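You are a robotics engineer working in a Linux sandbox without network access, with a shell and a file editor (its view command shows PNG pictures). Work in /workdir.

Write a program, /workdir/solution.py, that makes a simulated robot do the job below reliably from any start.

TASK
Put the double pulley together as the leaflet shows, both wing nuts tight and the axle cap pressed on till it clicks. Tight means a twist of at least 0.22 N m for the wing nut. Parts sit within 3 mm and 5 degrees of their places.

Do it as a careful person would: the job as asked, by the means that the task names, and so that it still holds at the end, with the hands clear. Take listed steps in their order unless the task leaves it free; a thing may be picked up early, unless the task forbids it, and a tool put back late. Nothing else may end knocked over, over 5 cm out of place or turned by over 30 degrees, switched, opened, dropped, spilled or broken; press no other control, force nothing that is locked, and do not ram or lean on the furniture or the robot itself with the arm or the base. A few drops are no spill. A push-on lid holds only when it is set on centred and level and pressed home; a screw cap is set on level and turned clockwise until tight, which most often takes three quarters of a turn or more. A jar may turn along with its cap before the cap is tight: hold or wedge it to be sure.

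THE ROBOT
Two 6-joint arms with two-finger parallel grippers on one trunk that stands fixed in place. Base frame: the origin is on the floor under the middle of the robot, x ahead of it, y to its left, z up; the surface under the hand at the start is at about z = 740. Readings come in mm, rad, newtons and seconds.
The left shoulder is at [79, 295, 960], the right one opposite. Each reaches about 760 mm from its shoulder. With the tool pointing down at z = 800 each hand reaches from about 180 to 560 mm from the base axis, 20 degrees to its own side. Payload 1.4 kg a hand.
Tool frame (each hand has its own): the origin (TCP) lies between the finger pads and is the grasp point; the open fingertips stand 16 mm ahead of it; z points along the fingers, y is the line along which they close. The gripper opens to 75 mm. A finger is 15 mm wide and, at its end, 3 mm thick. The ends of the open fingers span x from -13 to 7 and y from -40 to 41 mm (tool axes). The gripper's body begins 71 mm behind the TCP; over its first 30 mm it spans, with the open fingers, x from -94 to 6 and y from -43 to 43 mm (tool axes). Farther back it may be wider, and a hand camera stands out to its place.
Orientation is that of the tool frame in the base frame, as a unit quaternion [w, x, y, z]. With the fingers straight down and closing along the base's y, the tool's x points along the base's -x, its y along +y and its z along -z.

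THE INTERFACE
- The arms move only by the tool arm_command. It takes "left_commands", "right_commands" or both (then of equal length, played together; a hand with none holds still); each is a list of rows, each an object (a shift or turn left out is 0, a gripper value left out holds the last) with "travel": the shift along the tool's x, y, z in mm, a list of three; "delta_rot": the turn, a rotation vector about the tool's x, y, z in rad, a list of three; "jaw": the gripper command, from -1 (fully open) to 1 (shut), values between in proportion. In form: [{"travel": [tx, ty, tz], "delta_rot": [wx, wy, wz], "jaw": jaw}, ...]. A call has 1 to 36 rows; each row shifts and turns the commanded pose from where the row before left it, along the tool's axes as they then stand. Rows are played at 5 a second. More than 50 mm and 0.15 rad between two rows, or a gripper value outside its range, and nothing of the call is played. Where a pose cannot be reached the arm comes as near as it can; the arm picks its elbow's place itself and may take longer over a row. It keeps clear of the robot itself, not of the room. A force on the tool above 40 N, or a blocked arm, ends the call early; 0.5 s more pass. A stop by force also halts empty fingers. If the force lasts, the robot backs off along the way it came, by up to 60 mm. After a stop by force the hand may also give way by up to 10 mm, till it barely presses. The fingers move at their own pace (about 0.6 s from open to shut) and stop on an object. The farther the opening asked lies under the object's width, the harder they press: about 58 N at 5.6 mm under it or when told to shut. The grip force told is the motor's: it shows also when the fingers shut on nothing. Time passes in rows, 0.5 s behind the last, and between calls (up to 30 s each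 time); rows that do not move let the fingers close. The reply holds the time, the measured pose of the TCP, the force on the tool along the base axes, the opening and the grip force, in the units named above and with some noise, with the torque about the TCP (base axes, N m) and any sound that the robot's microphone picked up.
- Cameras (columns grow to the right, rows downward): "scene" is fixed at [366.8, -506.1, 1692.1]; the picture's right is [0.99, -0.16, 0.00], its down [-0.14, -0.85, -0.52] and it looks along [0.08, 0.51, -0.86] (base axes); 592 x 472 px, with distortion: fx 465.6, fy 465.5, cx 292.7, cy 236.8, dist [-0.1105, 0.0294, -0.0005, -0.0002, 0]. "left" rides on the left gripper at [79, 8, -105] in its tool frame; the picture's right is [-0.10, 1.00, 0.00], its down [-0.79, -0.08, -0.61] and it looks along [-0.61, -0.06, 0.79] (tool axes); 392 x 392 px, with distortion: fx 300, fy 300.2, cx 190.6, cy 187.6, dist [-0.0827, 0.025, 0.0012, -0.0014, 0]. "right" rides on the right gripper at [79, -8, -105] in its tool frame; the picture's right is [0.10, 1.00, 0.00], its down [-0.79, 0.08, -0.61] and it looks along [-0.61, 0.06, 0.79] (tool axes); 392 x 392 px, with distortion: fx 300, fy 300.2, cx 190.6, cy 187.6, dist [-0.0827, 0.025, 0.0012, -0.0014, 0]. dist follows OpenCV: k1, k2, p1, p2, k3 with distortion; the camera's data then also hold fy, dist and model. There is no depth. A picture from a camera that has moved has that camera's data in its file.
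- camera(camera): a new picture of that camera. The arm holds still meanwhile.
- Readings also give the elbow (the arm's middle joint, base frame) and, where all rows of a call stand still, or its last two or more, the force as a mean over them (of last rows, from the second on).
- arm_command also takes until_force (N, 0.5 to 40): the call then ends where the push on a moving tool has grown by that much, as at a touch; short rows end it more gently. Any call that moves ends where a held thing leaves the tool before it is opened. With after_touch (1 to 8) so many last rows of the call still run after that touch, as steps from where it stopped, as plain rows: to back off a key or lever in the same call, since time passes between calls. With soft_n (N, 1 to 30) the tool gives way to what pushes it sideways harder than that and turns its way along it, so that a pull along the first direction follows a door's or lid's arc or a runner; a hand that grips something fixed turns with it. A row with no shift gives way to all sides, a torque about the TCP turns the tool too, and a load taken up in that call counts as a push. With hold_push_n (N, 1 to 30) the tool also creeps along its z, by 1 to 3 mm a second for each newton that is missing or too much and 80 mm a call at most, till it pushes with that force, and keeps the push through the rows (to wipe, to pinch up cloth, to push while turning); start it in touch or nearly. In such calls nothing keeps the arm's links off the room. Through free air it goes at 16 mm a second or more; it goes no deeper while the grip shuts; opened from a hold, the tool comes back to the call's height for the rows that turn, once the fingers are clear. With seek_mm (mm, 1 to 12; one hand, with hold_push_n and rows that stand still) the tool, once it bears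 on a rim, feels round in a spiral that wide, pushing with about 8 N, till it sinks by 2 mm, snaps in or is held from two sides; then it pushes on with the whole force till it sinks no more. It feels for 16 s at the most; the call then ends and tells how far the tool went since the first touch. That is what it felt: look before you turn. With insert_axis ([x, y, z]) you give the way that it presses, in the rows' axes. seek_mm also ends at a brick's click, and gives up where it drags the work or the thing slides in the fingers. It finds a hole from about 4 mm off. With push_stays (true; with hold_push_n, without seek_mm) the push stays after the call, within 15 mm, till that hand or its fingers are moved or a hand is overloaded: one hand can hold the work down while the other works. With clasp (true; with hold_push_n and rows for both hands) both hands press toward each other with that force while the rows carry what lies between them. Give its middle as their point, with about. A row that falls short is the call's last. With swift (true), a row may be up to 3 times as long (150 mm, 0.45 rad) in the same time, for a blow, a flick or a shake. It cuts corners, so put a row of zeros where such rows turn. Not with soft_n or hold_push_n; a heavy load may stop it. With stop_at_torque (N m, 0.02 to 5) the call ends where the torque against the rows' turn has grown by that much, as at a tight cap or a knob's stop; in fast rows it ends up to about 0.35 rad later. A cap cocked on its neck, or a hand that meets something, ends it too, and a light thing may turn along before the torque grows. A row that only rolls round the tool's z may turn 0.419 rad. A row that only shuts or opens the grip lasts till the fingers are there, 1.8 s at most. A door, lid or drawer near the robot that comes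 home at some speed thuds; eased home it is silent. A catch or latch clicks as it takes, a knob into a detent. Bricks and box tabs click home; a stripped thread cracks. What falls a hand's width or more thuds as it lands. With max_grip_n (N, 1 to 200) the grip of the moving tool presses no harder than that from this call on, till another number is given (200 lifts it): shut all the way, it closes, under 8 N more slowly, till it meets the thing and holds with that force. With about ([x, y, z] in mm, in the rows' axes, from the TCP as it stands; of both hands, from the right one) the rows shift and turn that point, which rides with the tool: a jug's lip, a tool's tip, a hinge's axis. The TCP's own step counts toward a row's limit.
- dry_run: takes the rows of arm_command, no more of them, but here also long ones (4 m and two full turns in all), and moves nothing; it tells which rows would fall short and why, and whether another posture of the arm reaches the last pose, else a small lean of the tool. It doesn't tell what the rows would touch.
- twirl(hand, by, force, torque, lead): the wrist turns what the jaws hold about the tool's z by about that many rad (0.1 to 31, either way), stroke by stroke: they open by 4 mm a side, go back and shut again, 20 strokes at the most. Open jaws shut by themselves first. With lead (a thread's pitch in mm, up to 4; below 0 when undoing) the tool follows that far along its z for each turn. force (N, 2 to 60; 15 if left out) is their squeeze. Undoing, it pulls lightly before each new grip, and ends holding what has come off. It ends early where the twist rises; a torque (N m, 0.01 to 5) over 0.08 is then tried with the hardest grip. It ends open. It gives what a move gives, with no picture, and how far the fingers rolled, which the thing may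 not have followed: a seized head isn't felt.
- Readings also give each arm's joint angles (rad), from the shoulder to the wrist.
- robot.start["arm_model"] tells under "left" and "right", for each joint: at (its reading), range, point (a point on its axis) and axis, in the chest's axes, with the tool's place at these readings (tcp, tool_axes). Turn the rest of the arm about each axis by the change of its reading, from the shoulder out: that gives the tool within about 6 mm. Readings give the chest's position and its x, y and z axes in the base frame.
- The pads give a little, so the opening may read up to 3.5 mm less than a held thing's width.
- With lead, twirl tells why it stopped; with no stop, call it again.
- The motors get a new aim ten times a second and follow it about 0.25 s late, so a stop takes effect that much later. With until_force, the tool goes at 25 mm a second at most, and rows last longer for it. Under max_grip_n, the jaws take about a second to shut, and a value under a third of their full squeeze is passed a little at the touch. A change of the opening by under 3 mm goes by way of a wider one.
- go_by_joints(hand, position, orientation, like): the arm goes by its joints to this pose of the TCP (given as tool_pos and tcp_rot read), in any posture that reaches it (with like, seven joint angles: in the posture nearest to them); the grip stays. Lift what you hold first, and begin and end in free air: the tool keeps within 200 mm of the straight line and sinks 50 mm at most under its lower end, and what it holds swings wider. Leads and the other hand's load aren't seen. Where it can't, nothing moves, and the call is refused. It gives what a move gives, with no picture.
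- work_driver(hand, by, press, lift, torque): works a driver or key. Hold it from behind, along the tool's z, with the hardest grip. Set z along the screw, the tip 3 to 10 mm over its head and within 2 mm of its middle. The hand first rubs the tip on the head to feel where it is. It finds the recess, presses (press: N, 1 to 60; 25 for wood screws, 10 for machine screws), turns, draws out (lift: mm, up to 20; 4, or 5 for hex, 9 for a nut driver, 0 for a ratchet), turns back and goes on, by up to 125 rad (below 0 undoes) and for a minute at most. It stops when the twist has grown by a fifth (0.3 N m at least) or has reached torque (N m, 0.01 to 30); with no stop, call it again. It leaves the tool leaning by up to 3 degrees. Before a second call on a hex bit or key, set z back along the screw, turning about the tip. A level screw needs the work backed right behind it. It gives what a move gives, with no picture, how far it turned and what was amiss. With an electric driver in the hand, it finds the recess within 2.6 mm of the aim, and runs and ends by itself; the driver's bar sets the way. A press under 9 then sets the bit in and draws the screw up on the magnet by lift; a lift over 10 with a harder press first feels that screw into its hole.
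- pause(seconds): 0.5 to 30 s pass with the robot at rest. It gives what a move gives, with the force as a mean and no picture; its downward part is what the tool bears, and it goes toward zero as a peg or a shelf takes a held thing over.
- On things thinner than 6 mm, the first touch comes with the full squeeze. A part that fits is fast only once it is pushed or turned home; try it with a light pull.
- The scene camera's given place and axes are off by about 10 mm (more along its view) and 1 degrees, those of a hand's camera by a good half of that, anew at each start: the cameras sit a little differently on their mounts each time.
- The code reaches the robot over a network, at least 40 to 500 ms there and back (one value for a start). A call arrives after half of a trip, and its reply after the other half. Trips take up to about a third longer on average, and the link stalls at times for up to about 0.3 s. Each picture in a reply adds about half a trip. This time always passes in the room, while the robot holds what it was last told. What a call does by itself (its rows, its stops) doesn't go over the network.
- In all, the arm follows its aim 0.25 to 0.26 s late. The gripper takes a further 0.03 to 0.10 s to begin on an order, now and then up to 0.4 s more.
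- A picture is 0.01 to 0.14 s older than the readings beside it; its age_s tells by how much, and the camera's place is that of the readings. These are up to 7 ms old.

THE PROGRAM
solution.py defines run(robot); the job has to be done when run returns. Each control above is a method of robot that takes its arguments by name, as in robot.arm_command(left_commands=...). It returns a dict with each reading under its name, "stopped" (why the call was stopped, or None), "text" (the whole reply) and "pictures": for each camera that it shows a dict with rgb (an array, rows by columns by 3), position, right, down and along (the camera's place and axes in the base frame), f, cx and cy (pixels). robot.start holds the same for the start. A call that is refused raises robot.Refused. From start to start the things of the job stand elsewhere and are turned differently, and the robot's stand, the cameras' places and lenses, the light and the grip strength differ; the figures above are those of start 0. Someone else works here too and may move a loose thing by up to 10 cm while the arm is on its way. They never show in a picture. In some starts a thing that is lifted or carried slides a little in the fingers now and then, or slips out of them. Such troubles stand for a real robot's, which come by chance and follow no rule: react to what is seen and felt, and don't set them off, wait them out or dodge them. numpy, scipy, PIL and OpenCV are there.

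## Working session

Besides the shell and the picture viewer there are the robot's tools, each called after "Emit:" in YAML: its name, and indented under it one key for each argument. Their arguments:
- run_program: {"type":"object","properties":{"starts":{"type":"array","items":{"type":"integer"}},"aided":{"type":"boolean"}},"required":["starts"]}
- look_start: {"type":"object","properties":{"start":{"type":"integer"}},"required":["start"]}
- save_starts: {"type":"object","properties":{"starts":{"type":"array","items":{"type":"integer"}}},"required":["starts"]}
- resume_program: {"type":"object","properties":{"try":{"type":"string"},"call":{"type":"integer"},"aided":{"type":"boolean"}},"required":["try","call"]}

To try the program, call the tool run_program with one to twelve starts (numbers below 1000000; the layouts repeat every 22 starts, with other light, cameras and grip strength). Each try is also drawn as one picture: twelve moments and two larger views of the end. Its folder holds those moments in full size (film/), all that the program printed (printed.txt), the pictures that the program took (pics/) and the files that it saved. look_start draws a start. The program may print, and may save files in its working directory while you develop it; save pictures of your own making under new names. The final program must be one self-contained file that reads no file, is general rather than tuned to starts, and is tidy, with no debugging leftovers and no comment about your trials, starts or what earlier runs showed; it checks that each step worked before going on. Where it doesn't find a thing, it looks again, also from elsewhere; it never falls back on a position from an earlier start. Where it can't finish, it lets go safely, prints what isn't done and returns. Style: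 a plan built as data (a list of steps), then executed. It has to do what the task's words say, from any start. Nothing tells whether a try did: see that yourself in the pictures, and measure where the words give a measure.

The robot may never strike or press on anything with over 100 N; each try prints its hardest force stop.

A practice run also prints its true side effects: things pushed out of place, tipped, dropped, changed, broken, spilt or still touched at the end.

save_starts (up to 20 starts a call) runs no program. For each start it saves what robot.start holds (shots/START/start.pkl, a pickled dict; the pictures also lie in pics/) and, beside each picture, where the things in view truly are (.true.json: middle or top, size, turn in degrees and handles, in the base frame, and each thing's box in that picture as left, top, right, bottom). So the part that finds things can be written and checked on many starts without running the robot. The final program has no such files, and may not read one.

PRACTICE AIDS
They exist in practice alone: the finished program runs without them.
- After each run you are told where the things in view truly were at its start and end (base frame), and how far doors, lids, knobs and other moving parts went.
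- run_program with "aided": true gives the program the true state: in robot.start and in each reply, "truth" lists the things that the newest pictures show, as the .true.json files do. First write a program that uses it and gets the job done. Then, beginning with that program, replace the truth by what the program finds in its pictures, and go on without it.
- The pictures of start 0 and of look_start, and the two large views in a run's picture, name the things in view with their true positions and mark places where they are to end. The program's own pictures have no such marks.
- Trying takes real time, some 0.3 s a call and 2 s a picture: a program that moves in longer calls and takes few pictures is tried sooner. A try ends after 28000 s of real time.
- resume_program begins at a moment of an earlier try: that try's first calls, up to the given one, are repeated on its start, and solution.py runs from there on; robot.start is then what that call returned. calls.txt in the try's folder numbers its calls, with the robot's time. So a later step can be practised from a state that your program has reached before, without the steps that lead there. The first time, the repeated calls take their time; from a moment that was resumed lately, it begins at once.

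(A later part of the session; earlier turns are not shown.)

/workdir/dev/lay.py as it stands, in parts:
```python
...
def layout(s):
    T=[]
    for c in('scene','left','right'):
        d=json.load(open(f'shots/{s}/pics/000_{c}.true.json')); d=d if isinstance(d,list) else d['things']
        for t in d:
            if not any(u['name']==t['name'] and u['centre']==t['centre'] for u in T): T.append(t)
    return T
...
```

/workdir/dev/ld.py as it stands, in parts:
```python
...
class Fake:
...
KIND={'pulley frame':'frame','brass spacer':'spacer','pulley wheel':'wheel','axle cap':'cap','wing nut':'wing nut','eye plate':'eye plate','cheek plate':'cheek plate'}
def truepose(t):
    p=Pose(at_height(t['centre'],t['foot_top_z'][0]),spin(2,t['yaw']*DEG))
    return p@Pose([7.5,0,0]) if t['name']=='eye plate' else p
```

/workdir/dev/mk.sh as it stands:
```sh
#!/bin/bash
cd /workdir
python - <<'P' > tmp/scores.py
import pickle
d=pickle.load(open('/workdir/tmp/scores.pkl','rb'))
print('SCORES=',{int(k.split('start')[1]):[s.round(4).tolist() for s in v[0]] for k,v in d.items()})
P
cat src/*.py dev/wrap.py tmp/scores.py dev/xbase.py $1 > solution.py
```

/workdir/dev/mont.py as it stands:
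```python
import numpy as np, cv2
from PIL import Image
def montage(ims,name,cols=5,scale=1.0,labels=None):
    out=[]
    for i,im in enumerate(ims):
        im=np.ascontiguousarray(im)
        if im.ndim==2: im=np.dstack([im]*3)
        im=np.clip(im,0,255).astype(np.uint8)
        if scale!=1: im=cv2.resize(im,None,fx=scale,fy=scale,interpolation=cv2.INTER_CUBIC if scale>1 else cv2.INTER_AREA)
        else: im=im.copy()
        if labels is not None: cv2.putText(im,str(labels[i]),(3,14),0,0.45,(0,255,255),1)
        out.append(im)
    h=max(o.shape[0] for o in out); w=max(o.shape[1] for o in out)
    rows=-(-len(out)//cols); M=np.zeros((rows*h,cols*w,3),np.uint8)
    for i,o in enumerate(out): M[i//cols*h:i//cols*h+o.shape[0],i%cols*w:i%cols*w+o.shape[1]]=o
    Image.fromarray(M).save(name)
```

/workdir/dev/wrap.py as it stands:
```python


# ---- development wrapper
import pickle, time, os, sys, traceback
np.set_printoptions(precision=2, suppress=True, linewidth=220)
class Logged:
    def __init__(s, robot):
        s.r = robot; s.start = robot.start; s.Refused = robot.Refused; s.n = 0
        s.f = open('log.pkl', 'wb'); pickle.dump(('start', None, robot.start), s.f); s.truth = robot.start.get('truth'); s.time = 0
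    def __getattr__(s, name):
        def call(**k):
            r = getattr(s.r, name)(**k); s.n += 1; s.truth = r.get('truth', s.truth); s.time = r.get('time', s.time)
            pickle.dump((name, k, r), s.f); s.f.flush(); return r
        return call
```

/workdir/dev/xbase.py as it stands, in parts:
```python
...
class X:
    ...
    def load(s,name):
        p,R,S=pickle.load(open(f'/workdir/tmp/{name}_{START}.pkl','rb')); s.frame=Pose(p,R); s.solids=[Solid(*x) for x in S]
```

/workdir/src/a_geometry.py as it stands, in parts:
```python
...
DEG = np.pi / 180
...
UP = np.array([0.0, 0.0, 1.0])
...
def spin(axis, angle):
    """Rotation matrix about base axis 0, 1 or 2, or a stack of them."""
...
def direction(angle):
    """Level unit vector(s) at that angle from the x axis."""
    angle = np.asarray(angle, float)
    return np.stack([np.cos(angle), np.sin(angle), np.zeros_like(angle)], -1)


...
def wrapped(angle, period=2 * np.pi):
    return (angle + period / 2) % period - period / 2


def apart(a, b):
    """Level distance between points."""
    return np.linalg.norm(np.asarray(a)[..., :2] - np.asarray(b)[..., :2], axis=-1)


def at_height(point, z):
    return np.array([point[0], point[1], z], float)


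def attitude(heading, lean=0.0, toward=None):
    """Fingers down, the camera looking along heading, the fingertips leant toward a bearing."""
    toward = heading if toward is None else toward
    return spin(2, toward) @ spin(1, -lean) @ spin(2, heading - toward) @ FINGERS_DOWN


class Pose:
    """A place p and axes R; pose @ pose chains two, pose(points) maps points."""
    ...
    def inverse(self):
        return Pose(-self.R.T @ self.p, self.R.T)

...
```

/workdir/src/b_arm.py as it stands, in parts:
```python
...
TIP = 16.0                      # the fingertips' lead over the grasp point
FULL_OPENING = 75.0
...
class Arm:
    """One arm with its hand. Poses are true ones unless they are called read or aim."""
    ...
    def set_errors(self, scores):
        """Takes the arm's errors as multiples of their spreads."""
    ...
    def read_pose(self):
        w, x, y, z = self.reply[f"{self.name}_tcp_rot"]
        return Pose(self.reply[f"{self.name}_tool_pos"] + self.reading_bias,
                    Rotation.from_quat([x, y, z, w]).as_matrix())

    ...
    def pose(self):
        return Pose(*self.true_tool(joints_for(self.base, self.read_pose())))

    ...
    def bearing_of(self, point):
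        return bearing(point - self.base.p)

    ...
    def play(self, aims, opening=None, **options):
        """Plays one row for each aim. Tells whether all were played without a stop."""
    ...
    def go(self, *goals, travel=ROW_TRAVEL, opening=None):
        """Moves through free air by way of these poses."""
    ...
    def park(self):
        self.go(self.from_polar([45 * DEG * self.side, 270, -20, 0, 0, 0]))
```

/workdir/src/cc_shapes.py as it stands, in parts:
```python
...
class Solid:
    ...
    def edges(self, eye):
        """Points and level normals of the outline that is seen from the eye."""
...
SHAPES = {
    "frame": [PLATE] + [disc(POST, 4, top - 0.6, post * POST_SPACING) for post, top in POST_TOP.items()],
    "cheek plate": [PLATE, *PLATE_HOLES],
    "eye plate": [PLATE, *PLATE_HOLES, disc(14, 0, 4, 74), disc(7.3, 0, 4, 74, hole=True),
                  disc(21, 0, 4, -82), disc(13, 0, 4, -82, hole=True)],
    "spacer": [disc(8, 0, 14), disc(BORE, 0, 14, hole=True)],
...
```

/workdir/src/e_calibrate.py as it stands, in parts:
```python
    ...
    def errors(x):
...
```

```bash
cd /workdir && cut -c1-200 runs/010_start4/printed.txt | head -62
```

```text
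fit frame [-1.95 -0.25  0.  ] 0.3580986219567696 0.5791129267219031
[10] t=21 at grasp l p [422.94  99.19 780.82] aim-read [-0.48  0.15 -3.56] F [ 0.4 -0.6  0.8] M [0.0, 0.04, -0.01] w 28.2 0.1  
   err [-0.11 -0.56  0.82]
[11] t=23 closed l p [422.46  99.98 779.81] aim-read [ 0.02 -0.65 -2.56] F [-0.5  1.1 -0.1] M [-0.07, 0.1, -0.02] w 7.2 52.1  
[12] t=25 lifted l p [420.75 101.14 858.48] aim-read [ 1.91 -1.13 11.45] F [-0.9  0.2 -3.2] M [-0.03, -0.02, 0.02] w 7.2 52.0  
   held [-0.79  0.   39.81] -> [-1.  -0.3 39.6] turn [-0.    0.    0.18] 0.60
[17] t=35 frame down l p [288.65   0.2  780.43] aim-read [-1.55 -3.4  -2.03] F [-0.7  0.8  1.2] M [-0.16, 0.03, 0.01] w 7.2 52.5  
err [-0.61  0.04  0.82]
   frame [288.93   0.62 740.1 ] 90.14 d [-0.6   0.55  0.1 ] 0.61
   truth set frame [291.   2. 740.] 90.0 tilt 0
fit spacer [-0.7 -0.1  0. ] 0.0 0.500598029537747
[30] t=57 at grasp r p [ 298.2  -282.09  756.53] aim-read [ -1.36   1.64 -10.04] F [-0.3 -0.6 13.2] M [-0.05, -0.09, -0.06] w 36.0 0.1  
   err [-0.1   0.01  6.53]
[31] t=59 closed r p [ 299.17 -281.43  756.36] aim-read [-2.36  0.94 -9.94] F [ 0.2 -1.5 11.4] M [0.01, -0.03, -0.04] w 14.6 52.2  
[32] t=62 lifted r p [ 297.38 -282.82  867.99] aim-read [1.83 1.44 2.07] F [-0.3 -0.3 -1.3] M [0.0, -0.03, -0.01] w 14.6 51.8  
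   frame [288.71   2.32 741.  ] 90.25 d [-0.22  1.7   0.9 ] 0.54
TRIAL 0 [0 0 0] held [ 1.67  0.25 16.  ]
   pre [0.42 0.39 2.76] post [0.44 1.17 0.65] F [ 0.8 -1.1  6.1] out
   search [-2.08  0.45 -8.65] F [-0.6 -0.4 -0.6] IN own 82.3
   frame [289.2    2.29 740.8 ] 88.16 d [ 0.49 -0.04 -0.2 ] 0.52
TRIAL 1 [0 0 0] held [ 1.67  0.2  16.  ]
   pre [-0.57 -0.26  1.1 ] post [-0.25 -0.25 -7.77] F [-0.1 -0.2 -0.5] IN
   frame [288.55   2.3  740.9 ] 88.27 d [-0.65  0.02  0.1 ] 0.54
TRIAL 2 [0 0 0] held [ 1.67  0.3  16.  ]
   pre [ 0.35 -0.47  1.74] post [-0.07  0.11 -7.77] F [ 0.6 -0.2  0.4] IN
   frame [288.95   1.84 740.8 ] 88.16 d [ 0.4  -0.47 -0.1 ] 0.54
TRIAL 3 [0 0 0] held [ 1.67  0.25 16.  ]
   pre [1.15 0.05 2.29] post [1.55 0.72 1.03] F [ 0.4 -0.1  6.6] out
   search [  4.16  -0.12 -13.31] F [-0.2  0.6  0.7] IN ['the right tool went since the first touch: [3.3, -1.2, -14.8]', 'stopped in row 2 (right hand): it sank and bears again, or is held from two si
   frame [291.1    3.19 739.7 ] 91.86 d [ 2.16  1.35 -1.1 ] 0.52
TRIAL 4 [1.2 0.  0. ] held [ 1.72  0.15 16.  ]
   pre [ 0.63 -0.16  2.48] post [1.63 0.35 1.68] F [-0.4 -0.4  7. ] out
   search [0.41 0.85 1.82] F [-0.1 -2.1  6.2] out own 148.9
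   frame [290.56   2.41 740.6 ] 92.09 d [-0.54 -0.78  0.9 ] 0.54
TRIAL 5 [-1.2  0.   0. ] held [ 1.62  0.2  16.01]
   pre [-1.07  0.43  2.25] post [-1.32 -0.14 -7.61] F [-0.3  0.8  0.3] IN
   frame [290.98   1.24 740.8 ] 91.55 d [ 0.41 -1.16  0.2 ] 0.53
TRIAL 6 [0.  1.2 0. ] held [ 0.97  0.4  16.01]
   pre [0.1  1.14 2.93] post [0.31 2.09 0.68] F [ 1.5 -1.9  5.9] out
   search [-0.63  2.11  0.71] F [-1.4 -1.2  5. ] out own 178.2
   frame [291.    1.7 740.3] 91.49 d [ 0.02  0.46 -0.5 ] 0.53
TRIAL 7 [ 0.  -1.2  0. ] held [ 1.72  0.3  16.  ]
   pre [ 0.14 -2.7   1.86] post [ 0.16 -2.02  1.26] F [-0.5  0.1  5.3] out
   search [ -8.34  -0.54 -45.72] F [ 0.9 -0.1 -0.5] IN ['the right tool went since the first touch: [-7.2, 0.5, -47.7]', 'stopped in row 2 (right hand): it sank and bears again, or is held from two si
   frame [288.77  -0.24 740.9 ] 87.54 d [-2.23 -1.94  0.6 ] 0.50
TRIAL 8 [2 0 0] held [ 1.67  0.25 16.  ]
   pre [3.71 0.2  3.61] post [4.78 0.68 0.83] F [-0.9  0.3  4.8] out
   search [2.77 1.26 0.96] F [-1.4 -1.1  1.5] out own 221.0
   frame [287.73   1.27 740.1 ] 87.90 d [-1.04  1.51 -0.8 ] 0.53
TRIAL 9 [-2  0  0] held [ 1.62  0.2  16.  ]
   pre [-2.28 -0.15  2.03] post [-2.41 -0.44 -7.64] F [ 0.2  0.1 -0.6] IN
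   frame [287.81   0.23 740.7 ] 86.65 d [ 0.08 -1.04  0.6 ] 0.53
TRIAL 10 [0 2 0] held [ 1.62  0.3  16.01]
   pre [-0.82  1.47  2.3 ] post [-0.18  0.66 -8.3 ] F [ 0.2 -1.4 -0.8] IN
   frame [288.06   0.58 740.7 ] 86.65 d [0.25 0.35 0.  ] 0.54
TRIAL 11 [ 0 -2  0] held [ 1.67  0.2  16.  ]
   pre [ 0.53 -2.45  2.42] post [ 2.1  -0.7   1.09] F [-0.3 -0.1  7.1] out
   search [-14.58  -4.81 -46.22] F [-0.5 -0.2 -0.4] IN ['the right tool went since the first touch: [-16.0, -4.2, -47.7]', 'stopped in row 2 (right hand): it sank and bears again, or is held from two 
   frame [293.36   2.91 737.5 ] 83.31 d [ 5.3   2.33 -3.2 ] 0.33
TRIAL 12 [3 0 0] held [ 1.67  0.4  16.  ]
   pre [4.18 1.06 3.2 ] post [ 4.71  0.89 -6.11] F [0.8 2.  0.4] IN
   frame [292.44   4.32 738.7 ] 83.90 d [-0.92  1.41  1.2 ] 0.31
```

```bash
cd /workdir && cat > src/f_grasp.py <<'E'


# --------------------------------------------------------------------------- choosing grasps

@dataclass(frozen=True)
class Grip:
    width: float                # across which the fingers close
    tip: float                  # height of the fingertips over the part's underside
    lengthwise: bool = False    # the pads must lie along the part's length


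GRIPS = {
    "frame": Grip(8, 24), "spacer": Grip(16, 0), "wheel": Grip(52, 0), "cap": Grip(18, 0),
    "wing nut": Grip(16, 0, True), "eye plate": Grip(59, -6, True), "cheek plate": Grip(59, -6, True),
}
CAMERA_BODY, CAMERA_SIZE = np.array([86.0, 0.0, -114.0]), 24.0
LEANS = np.array([0, 6, 11, 18, 25, 32, 38, 43, 47]) * DEG
SLIGHT_LEAN = 12 * DEG


@dataclass(eq=False)
class Part:
    kind: str
    pose: Pose                  # of the middle of its underside

    def outline(self):
        return top_edges(SHAPES[self.kind], self.pose)


def top_edges(solids, pose):
    return pose(np.concatenate([solid.points + solid.top * UP for solid in solids]))


def clearance(tool, opening, obstacles):
    """Roughly how far the fingers and the camera stay from obstacles, given by their top edges."""
    local = tool.inverse()(obstacles)
    x, y, z = local.T
    up = TIP - z
    outside = opening / 2 + 3 + np.maximum(0.15 * up, 0.42 * up - 10)
    fingers = np.max([x - 7, (z - 22 - x) * 0.7, -up, (np.abs(y) - outside) * 0.9], 0)
    return min(fingers.min(), np.linalg.norm(local - CAMERA_BODY, axis=1).min() - CAMERA_SIZE)


@dataclass
class Grasp:
    arm: Arm
    held: Pose                  # the part, seen from the tool
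    opening: float              # of the fingers on their way down
    lean: float
    cost: float

    def tool_for(self, pose):
        return pose @ self.held.inverse()


def grasp_cost(arm, tool, opening, obstacles):
    """Small for a tool pose that is well within reach and clear of other things."""
    room = arm.room(tool)
    if room < 0:
        return np.inf
    tight = max(0.0, 5 - clearance(tool, opening, obstacles))
    return 0.06 * tight ** 2 + 2 * max(0.0, 0.2 - room)


def grasps(arms, part, obstacles):
    """The ways to take hold of a part, the best one first."""
    grip, found = GRIPS[part.kind], []
    for arm in arms:
        outward = arm.bearing_of(part.pose.p)
        ways = [(heading, lean, heading, 0) for heading in outward + np.arange(-110, 111, 10) * DEG for lean in LEANS]
        if grip.lengthwise:
            askew = [(*way[:3], abs(wrapped(way[0] - part.pose.yaw, np.pi))) for way in ways
                     if part.kind == "wing nut" and way[1] > SLIGHT_LEAN]
            ways = askew + [(part.pose.yaw + turn, lean, outward, 0)
                            for turn in (0, np.pi) for lean in LEANS[LEANS < SLIGHT_LEAN]]
        for heading, lean, toward, skew in ways:
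            axes = attitude(heading, lean, toward)
            depth = -TIP * axes[2, 2] + 6.5 * abs(axes[2, 0])
            tool = Pose(part.pose.p + (grip.tip + depth) * UP - 0.6 * TIP * at_height(axes[:, 2], 0), axes)
            for spare in (18, 10):
                opening = min(FULL_OPENING, max(grip.width, 38 * np.sin(skew)) + spare)
                cost = (grasp_cost(arm, tool, opening, obstacles) + 2 * lean + (lean > SLIGHT_LEAN) + skew
                        + 0.02 * (18 - spare) + 0.1 * abs(wrapped(heading - outward)) + apart(tool.p, arm.base.p) / 1000)
                if cost < np.inf:
                    found.append(Grasp(arm, tool.inverse() @ part.pose, opening, lean, cost))
    return sorted(found, key=lambda grasp: grasp.cost)
E
cat > dev/p1.py <<'E'
exec(open('/workdir/dev/ld.py').read())
from lay import layout
import time
st=pickle.load(open('shots/0/start.pkl','rb')); arms=[Arm(Fake(st),n) for n in('left','right')]
def rim(t):
    P=Pose(at_height(t['centre'],t['foot_top_z'][1]),spin(2,t['yaw']*DEG)); out=[]
    for inset in(0,4):
        a,b=t['size'][0]/2-inset,t['size'][1]/2-inset; u=np.linspace(-1,1,80)
        out+=[np.c_[u*a,0*u+s*b,0*u] for s in(1,-1)]+[np.c_[0*u+s*a,u*b,0*u] for s in(1,-1)]
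    return P(np.concatenate(out))
for s in range(22):
    T=layout(s); parts=[Part(KIND[t['name']],truepose(t)) for t in T if t['name'] in KIND]; rims=[rim(t) for t in T if 'tray' in t['name']]; out=[]; t0=time.time()
    for p in parts:
        ob=np.concatenate([q.outline() for q in parts if q is not p]+rims); G=grasps(arms,p,ob)
        if not G: out.append(f'{p.kind}:NONE r={min(apart(p.pose.p,a.base.p) for a in arms):.0f}'); continue
        g=G[0]; c=clearance(g.tool_for(p.pose),g.opening,ob)
        out.append(f'{p.kind[:2]}{g.arm.name[0].upper()}{g.lean/DEG:.0f}'+(f'!{c:.1f}' if c<3 else ''))
    print(s,*out,'%.1fs'%(time.time()-t0))
E
python dev/p1.py
```

```text
0 frL0 whR0 chL6 eyL0 spR0!-4.6 spL0 whR0 spR47 spR0 wiL18 wiR0 caL0 2.5s
1 frL0 whR0 chL0 eyL0 spR0 spR0 whR0 spR0 spR0 wiL47 wiR0 caR0 1.9s
2 frL0 whR0 chL0 eyL0 spR25 spR0 whR0 spL38 spL0 wiR43 wiL32 caR0 1.2s
3 frR0 whR0 chL0 eyL0 spR18 spR38 whR0 spR0 spR0 wiR47 wiR0 caR32 1.4s
4 frL0 whR0 chL0 eyL0 spR0 spR25 whR0 spR0 spR0 wiR6 wiL47 caR0!-0.1 2.0s
5 frL0 whL32 chL0 eyL0 spR0 spL43 whL0 spR38 spR0 wiR0 wiR0 caR0 1.4s
6 frL0 whR0!2.6 chL0 eyL0 spL43 spL38 whL0 spR0 spR38 wiL0 wiR0 caR38 1.2s
7 frL0 whL32 chL6 eyL0 spR0 spR0 whR25 spR0 spR0 wiR0 wiR38 caR0 1.2s
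8 frL0 whR0 chL0 eyL0 spL0 spR0 whR25 spL0 spR0 wiL11 wiR0 caR0 1.5s
9 frL38 whR0 chL0 eyL0 spR25 spR32 whR0 spR0!0.6 spL0 wiR0 wiR25 caR0!-1.3 1.2s
10 frR32 whR0 chL0 eyL0 spR47 spR0 whR0 spR0 spR25 wiR0 wiR0 caR0 1.3s
11 frR38 whR25 chL0 eyL0 spR0 spR0 whR0 spR0 spR0 wiR0 wiR6!-0.4 caR0 1.3s
12 frL0 whL0 cheek plate:NONE r=551 eyL0 spacer:NONE r=687 spR0 whR43 spL38 spL25 wiR0 wiR6 caR0 1.1s
13 frR38 whR0 chL0 eyL0 spR25 spR0 whR0 spR32 spR0 wiR0 wiR11 caR0 1.3s
14 frR0 whR0 chL0 eyL0 spR32 spR38 whR0 spR32 spR25 wiL11 wiR0 caR0 1.2s
15 frR32 whR0 eyL0 spR0 spR0!1.3 whR0 spR0 spR0 wiR25 wiR32!1.9 caR0 1.2s
16 frL0 whL38 chL0 eyL0 spL25 spR0 whR0 spR0 spR0 wiL0 wiR32 caR0 1.4s
17 frL0 whR25 chL0 eyL0 spR0 spL0 whR0 spR47 spR25 wiL0 wiR0 caR38 1.4s
18 frL0 whR0 chL0 eyL0 spR0 spR25 whR38 spR47 spR47 wiL0 wiR0 caR32!2.9 1.2s
19 frR0 whR43 chL0 eyL0 spR38 spR0 whR0 spR47!-0.2 spL32 wiR47 wiR0 caR32 1.4s
20 frR0 whR0 chL0 eyL0 spR0 spR25 whR0 spR0 spR0 wiL32 wiR0 caR0 1.4s
21 frL25 whR25 chL0 eyL0 spR0!0.1 spR0 whR0 spR0 spR0 wiR0 wiR0 caL0 1.7s
```

```bash
cd /workdir && python - <<'E'
exec(open('/workdir/dev/ld.py').read())
st=pickle.load(open('shots/0/start.pkl','rb')); arms=[Arm(Fake(st),n) for n in('left','right')]
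print([j['range'] for j in st['arm_model']['right']['joints']] if 'joints' in st['arm_model']['right'] else st['arm_model']['right'])
S=pickle.load(open('tmp/scores.pkl','rb'))
def maxr(a,lean,az):
    for r in range(720,500,-1):
        R=attitude(az,lean); depth=-TIP*R[2,2]+6.5*abs(R[2,0]); t=Pose(at_height(a.base.p+r*direction(az),740+depth)-0.6*TIP*at_height(R[:,2],0),R)
        if a.room(t)>0: return r
for k,(sc,_) in S.items():
    o=[]
    for a,s in zip(arms,sc): a.set_errors(s); o+=[a.true_base.p-a.base.p,a.errors['zero'][1:]/DEG,maxr(a,47*DEG,-a.side*0.2)]
    print(k[4:],*o)
E
grep -h -i -o ".\{80\}out of reach.\{100\}" -r runs/00[3-7]*/calls.txt runs/00[3-7]*/printed.txt | head -5
```

```text
{'at': [-0.39776, 0.10245, 0.0, 1.63171, 1.39225, 1.59122, -0.39078], 'range': [[-2.58309, 3.01942], [-1.53589, 2.05949], [0.0, 0.0], [0.03491, 3.05433], [-1.53589, 1.53589], [0.03491, 3.10669], [-2.05949, 2.05949]], 'point': [[60.0, -300.0, -40.9], [78.4, -307.7, 0.0], [78.4, -307.7, 0.0], [103.3, -318.2, 262.6], [335.2, -415.6, 282.0], [372.6, -431.4, 208.6], [336.4, -416.9, 172.7]], 'axis': [[0.0, 0.0, 1.0], [0.3874, 0.9219, 0.0], [0.0, 0.0, 0.0], [0.3874, 0.9219, 0.0], [0.3874, 0.9219, 0.0], [-0.9218, 0.3873, -0.0152], [0.0061, -0.0246, -0.9997]], 'slides': [False, False, False, False, False, False, False], 'tcp': [293.2, -419.8, 41.5], 'tool_axes': [[-1.0, 0.0071, -0.0063], [0.0072, 0.9997, -0.0246], [0.0061, -0.0246, -0.9997]]}
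start0 [ 9.62  0.65 -5.14] [-0.35  0.4   2.42 -2.1   4.12] 689 [-26.3    3.57  -5.48] [-0.71 -0.39 -4.42 -0.35 -1.74] 655
start11 [11.14 -0.92 -3.89] [-0.52  0.48  2.48 -0.89  3.66] 691 [-15.5    4.41   0.45] [-0.5   0.42 -3.43 -1.75 -0.55] 666
start13 [ 4.84 -1.98 -1.88] [-0.18  0.1   1.52  0.47  0.5 ] 685 [-3.65  2.28 -7.58] [-0.53 -0.26  0.44 -0.9   0.33] 677
start3 [-0.66  0.45 -3.09] [-0.18  0.4   0.26 -0.8  -0.84] 679 [ 0.79 -6.   -1.46] [-0.01  0.69 -0.34  2.87  1.26] 679
start5 [-4.11 -2.08 -2.71] [ 0.07 -0.05 -0.04  1.63 -0.67] 677 [-1.12  2.   -3.92] [-0.34  0.58 -0.42  1.62 -5.87] 679
start7 [ 0.62  5.92 -0.13] [-0.09  0.44 -0.17 -1.1  -3.39] 679 [-12.87   2.44   0.29] [-0.26  0.18 -2.66 -1.76  0.01] 668
start10 [ 7.18 -4.02 -4.42] [-0.29 -0.14  2.83  0.04  1.37] 688 [ 4.43 -1.79 -1.25] [-0.37  0.67  0.32  3.33 -3.  ] 684
start12 [ 8.46 -3.09 -2.  ] [-0.12 -0.03  2.53  0.41  2.33] 689 [ 0.54 -4.21  0.57] [-0.15  0.55 -0.27  1.66  1.52] 679
start2 [ 5.74  0.02 -2.8 ] [-0.32  0.52  1.29  0.61 -1.16] 685 [-5.65  4.94  1.28] [-0.19  0.58 -1.8  -1.26 -2.04] 675
start4 [-2.43 -0.68 -4.23] [-0.14 -0.18  0.35 -0.01 -0.27] 678 [11.92 -0.04 -3.14] [-0.33  0.53  2.8   0.53 -1.43] 691
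start6 [6.18 2.73 0.71] [-0.02  0.73  0.84 -0.78 -1.61] 685 [-19.42   5.67  -3.89] [-0.46 -0.26 -3.4  -0.76 -2.46] 663
start9 [11.64 -2.85 -4.19] [-0.22  0.06  3.35  0.05  1.35] 692 [ 3.51  4.65 -7.88] [-1.1   0.1   1.59  0.54 -4.93] 685
```

```bash
cd /workdir && cat > dev/x3.py <<'E'
def run(robot):
    x=X(robot); L,R=x.arms.values()
    L.park(); R.park(); a=R
    print(robot.start['arm_model'].keys())
    for lean in(47,55,65):
        g=Pose([330,30,860],attitude(50*DEG,lean*DEG)); a.go(g,g+-55*UP,opening=30)
        for i in range(14):
            z=a.pose.p[2]; a.play([a.aim+-2.5*UP,a.aim+-5*UP])
            if z-a.pose.p[2]<2.5: break
        x.st(a,f'lean {lean}'); print(np.degrees(np.arccos(-a.pose.R[2,2])), a.reply['right_joint angles'])
        a.go(a.pose+70*UP)
    a.go(Pose([660,-300,850],attitude(0,47*DEG)))
    for i in range(12):
        a.play([a.aim+np.array([10 if i<6 else 4,0,0])]); q=a.reply['right_joint angles']; print(a.pose.p,a.read_pose().p,a.aim.p,q[3],[l for l in a.reply['text'].split('\n') if 'reach' in l or 'short' in l])
E
dev/mk.sh dev/x3.py
```

```text
(no output)
```

Emit:
run_program:
  starts: [7]

```text
start 7: the program ran to its end; ended at 61 s after 49 calls; force stops 0; side effects: none; picture: runs/011_start7/film.png
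truly, at the start (base frame, mm): pulley frame middle [417.0, 60.0, 766.0], turned 143.0 degrees; pulley wheel middle [642.0, 130.0, 746.0], turned 177.0 degrees; cheek plate middle [591.0, 380.0, 760.0], turned -91.0 degrees; eye plate middle [486.0, 383.0, 760.0], turned -91.0 degrees; brass spacer middle [430.0, -91.0, 747.0], turned -18.0 degrees; brass spacer middle [556.0, -300.0, 751.0], turned -63.0 degrees; pulley wheel middle [638.0, -247.0, 750.0], turned 180.0 degrees; brass spacer middle [590.0, -365.0, 747.0], turned 84.0 degrees; brass spacer middle [523.0, -184.0, 751.0], turned 112.0 degrees; wing nut middle [448.0, -361.0, 750.0], turned -38.0 degrees; wing nut middle [653.0, -389.0, 750.0], turned 112.0 degrees; axle cap middle [297.0, -114.0, 747.0], turned 160.0 degrees; plate tray middle [541.0, 376.0, 749.0], turned -91.0 degrees
truly, at the end (base frame, mm): pulley frame middle [417.0, 60.0, 766.0], turned 143.0 degrees; pulley wheel middle [642.0, 130.0, 746.0], turned 177.0 degrees; cheek plate middle [591.0, 380.0, 760.0], turned -91.0 degrees; eye plate middle [486.0, 383.0, 760.0], turned -91.0 degrees; brass spacer middle [556.0, -300.0, 751.0], turned -63.0 degrees; pulley wheel middle [638.0, -247.0, 750.0], turned 180.0 degrees; brass spacer middle [590.0, -365.0, 747.0], turned 84.0 degrees; wing nut middle [448.0, -361.0, 750.0], turned -38.0 degrees; wing nut middle [653.0, -389.0, 750.0], turned 112.0 degrees; axle cap middle [297.0, -114.0, 747.0], turned 160.0 degrees; wheel tray middle [568.0, -197.0, 747.0], turned -90.0 degrees; plate tray middle [541.0, 376.0, 749.0], turned -91.0 degrees
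dict_keys(['left', 'right'])
[14] t=22 lean 47 r p [331.32  28.82 755.69] aim-read [-1.47  0.56 -6.25] F [-3.8 -6.3  9. ] M [0.08, 0.1, 0.09] w 30.1 0.1  
46.824007815137314 [0.845, 0.621, 0.0, 2.285, -0.543, 1.518, -0.007]
[27] t=36 lean 55 r p [330.35  27.4  754.29] aim-read [-0.58  1.88 -4.86] F [-1.8 -3.2 11.2] M [-1.41, 1.2, 0.0] w 30.1 0.0  
54.82206756203092 [0.846, 0.672, 0.0, 2.398, -0.85, 1.522, -0.007]
[35] t=45 lean 65 r p [330.04  27.46 780.18] aim-read [-0.11  2.22 -5.47] F [-1.3 -4.4 15.4] M [-2.15, 1.72, 0.16] w 30.1 0.2  
64.57541866556 [0.843, 0.663, 0.0, 2.512, -1.126, 1.513, -0.007]
[ 670.52 -300.49  851.72] [ 675.7 -300.3  842.8] [ 675.12 -299.77  841.04] 1.145 []
[ 680.03 -301.26  851.19] [ 685.2 -301.1  842.4] [ 685.12 -299.77  841.04] 1.051 []
[ 690.81 -300.71  851.07] [ 696.  -300.6  842.4] [ 695.12 -299.77  841.04] 0.944 []
[ 700.41 -301.27  851.01] [ 705.6 -301.2  842.5] [ 705.12 -299.77  841.04] 0.826 []
[ 710.3  -301.33  850.83] [ 715.5 -301.3  842.5] [ 715.12 -299.77  841.04] 0.668 []
[ 715.6  -300.71  838.67] [ 720.6 -300.7  830.8] [ 725.12 -299.77  841.04] 0.422 []
[ 712.09 -300.45  818.78] [ 716.9 -300.4  811.3] [ 729.12 -299.77  841.04] 0.307 []
[ 715.74 -300.73  823.93] [ 720.6 -300.7  816.3] [ 720.6 -300.7  816.3] 0.309 ['right hand out of reach, approached as far as the arm can: row 1 (row 1: the arm is stretched; short by 6.0 mm and 0.0 rad)']
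[ 714.12 -301.65  820.28] [ 718.9 -301.6  812.7] [ 718.9 -301.6  812.7] 0.321 ['right hand out of reach, approached as far as the arm can: row 1 (row 1: the arm is stretched; short by 4.0 mm and 0.0 rad)']
[ 714.4  -300.74  821.12] [ 719.2 -300.7  813.5] [ 719.2 -300.7  813.5] 0.326 ['right hand out of reach, approached as far as the arm can: row 1 (row 1: the arm is stretched; short by 4.0 mm and 0.0 rad)']
[ 714.49 -300.74  821.35] [ 719.3 -300.7  813.7] [ 719.3 -300.7  813.7] 0.326 ['right hand out of reach, approached as far as the arm can: row 1 (row 1: the arm is stretched; short by 4.0 mm and 0.0 rad)']
[ 714.49 -300.74  821.54] [ 719.3 -300.7  813.9] [ 719.3 -300.7  813.9] 0.326 ['right hand out of reach, approached as far as the arm can: row 1 (row 1: the arm is stretched; short by 4.0 mm and 0.0 rad)']
```

```bash
cd /workdir && cut -c1-230 runs/011_start7/printed.txt | head -8
```

```text
dict_keys(['left', 'right'])
[14] t=22 lean 47 r p [331.32  28.82 755.69] aim-read [-1.47  0.56 -6.25] F [-3.8 -6.3  9. ] M [0.08, 0.1, 0.09] w 30.1 0.1  
46.824007815137314 [0.845, 0.621, 0.0, 2.285, -0.543, 1.518, -0.007]
[27] t=36 lean 55 r p [330.35  27.4  754.29] aim-read [-0.58  1.88 -4.86] F [-1.8 -3.2 11.2] M [-1.41, 1.2, 0.0] w 30.1 0.0  
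54.82206756203092 [0.846, 0.672, 0.0, 2.398, -0.85, 1.522, -0.007]
[35] t=45 lean 65 r p [330.04  27.46 780.18] aim-read [-0.11  2.22 -5.47] F [-1.3 -4.4 15.4] M [-2.15, 1.72, 0.16] w 30.1 0.2  
64.57541866556 [0.843, 0.663, 0.0, 2.512, -1.126, 1.513, -0.007]
[ 670.52 -300.49  851.72] [ 675.7 -300.3  842.8] [ 675.12 -299.77  841.04] 1.145 []
```

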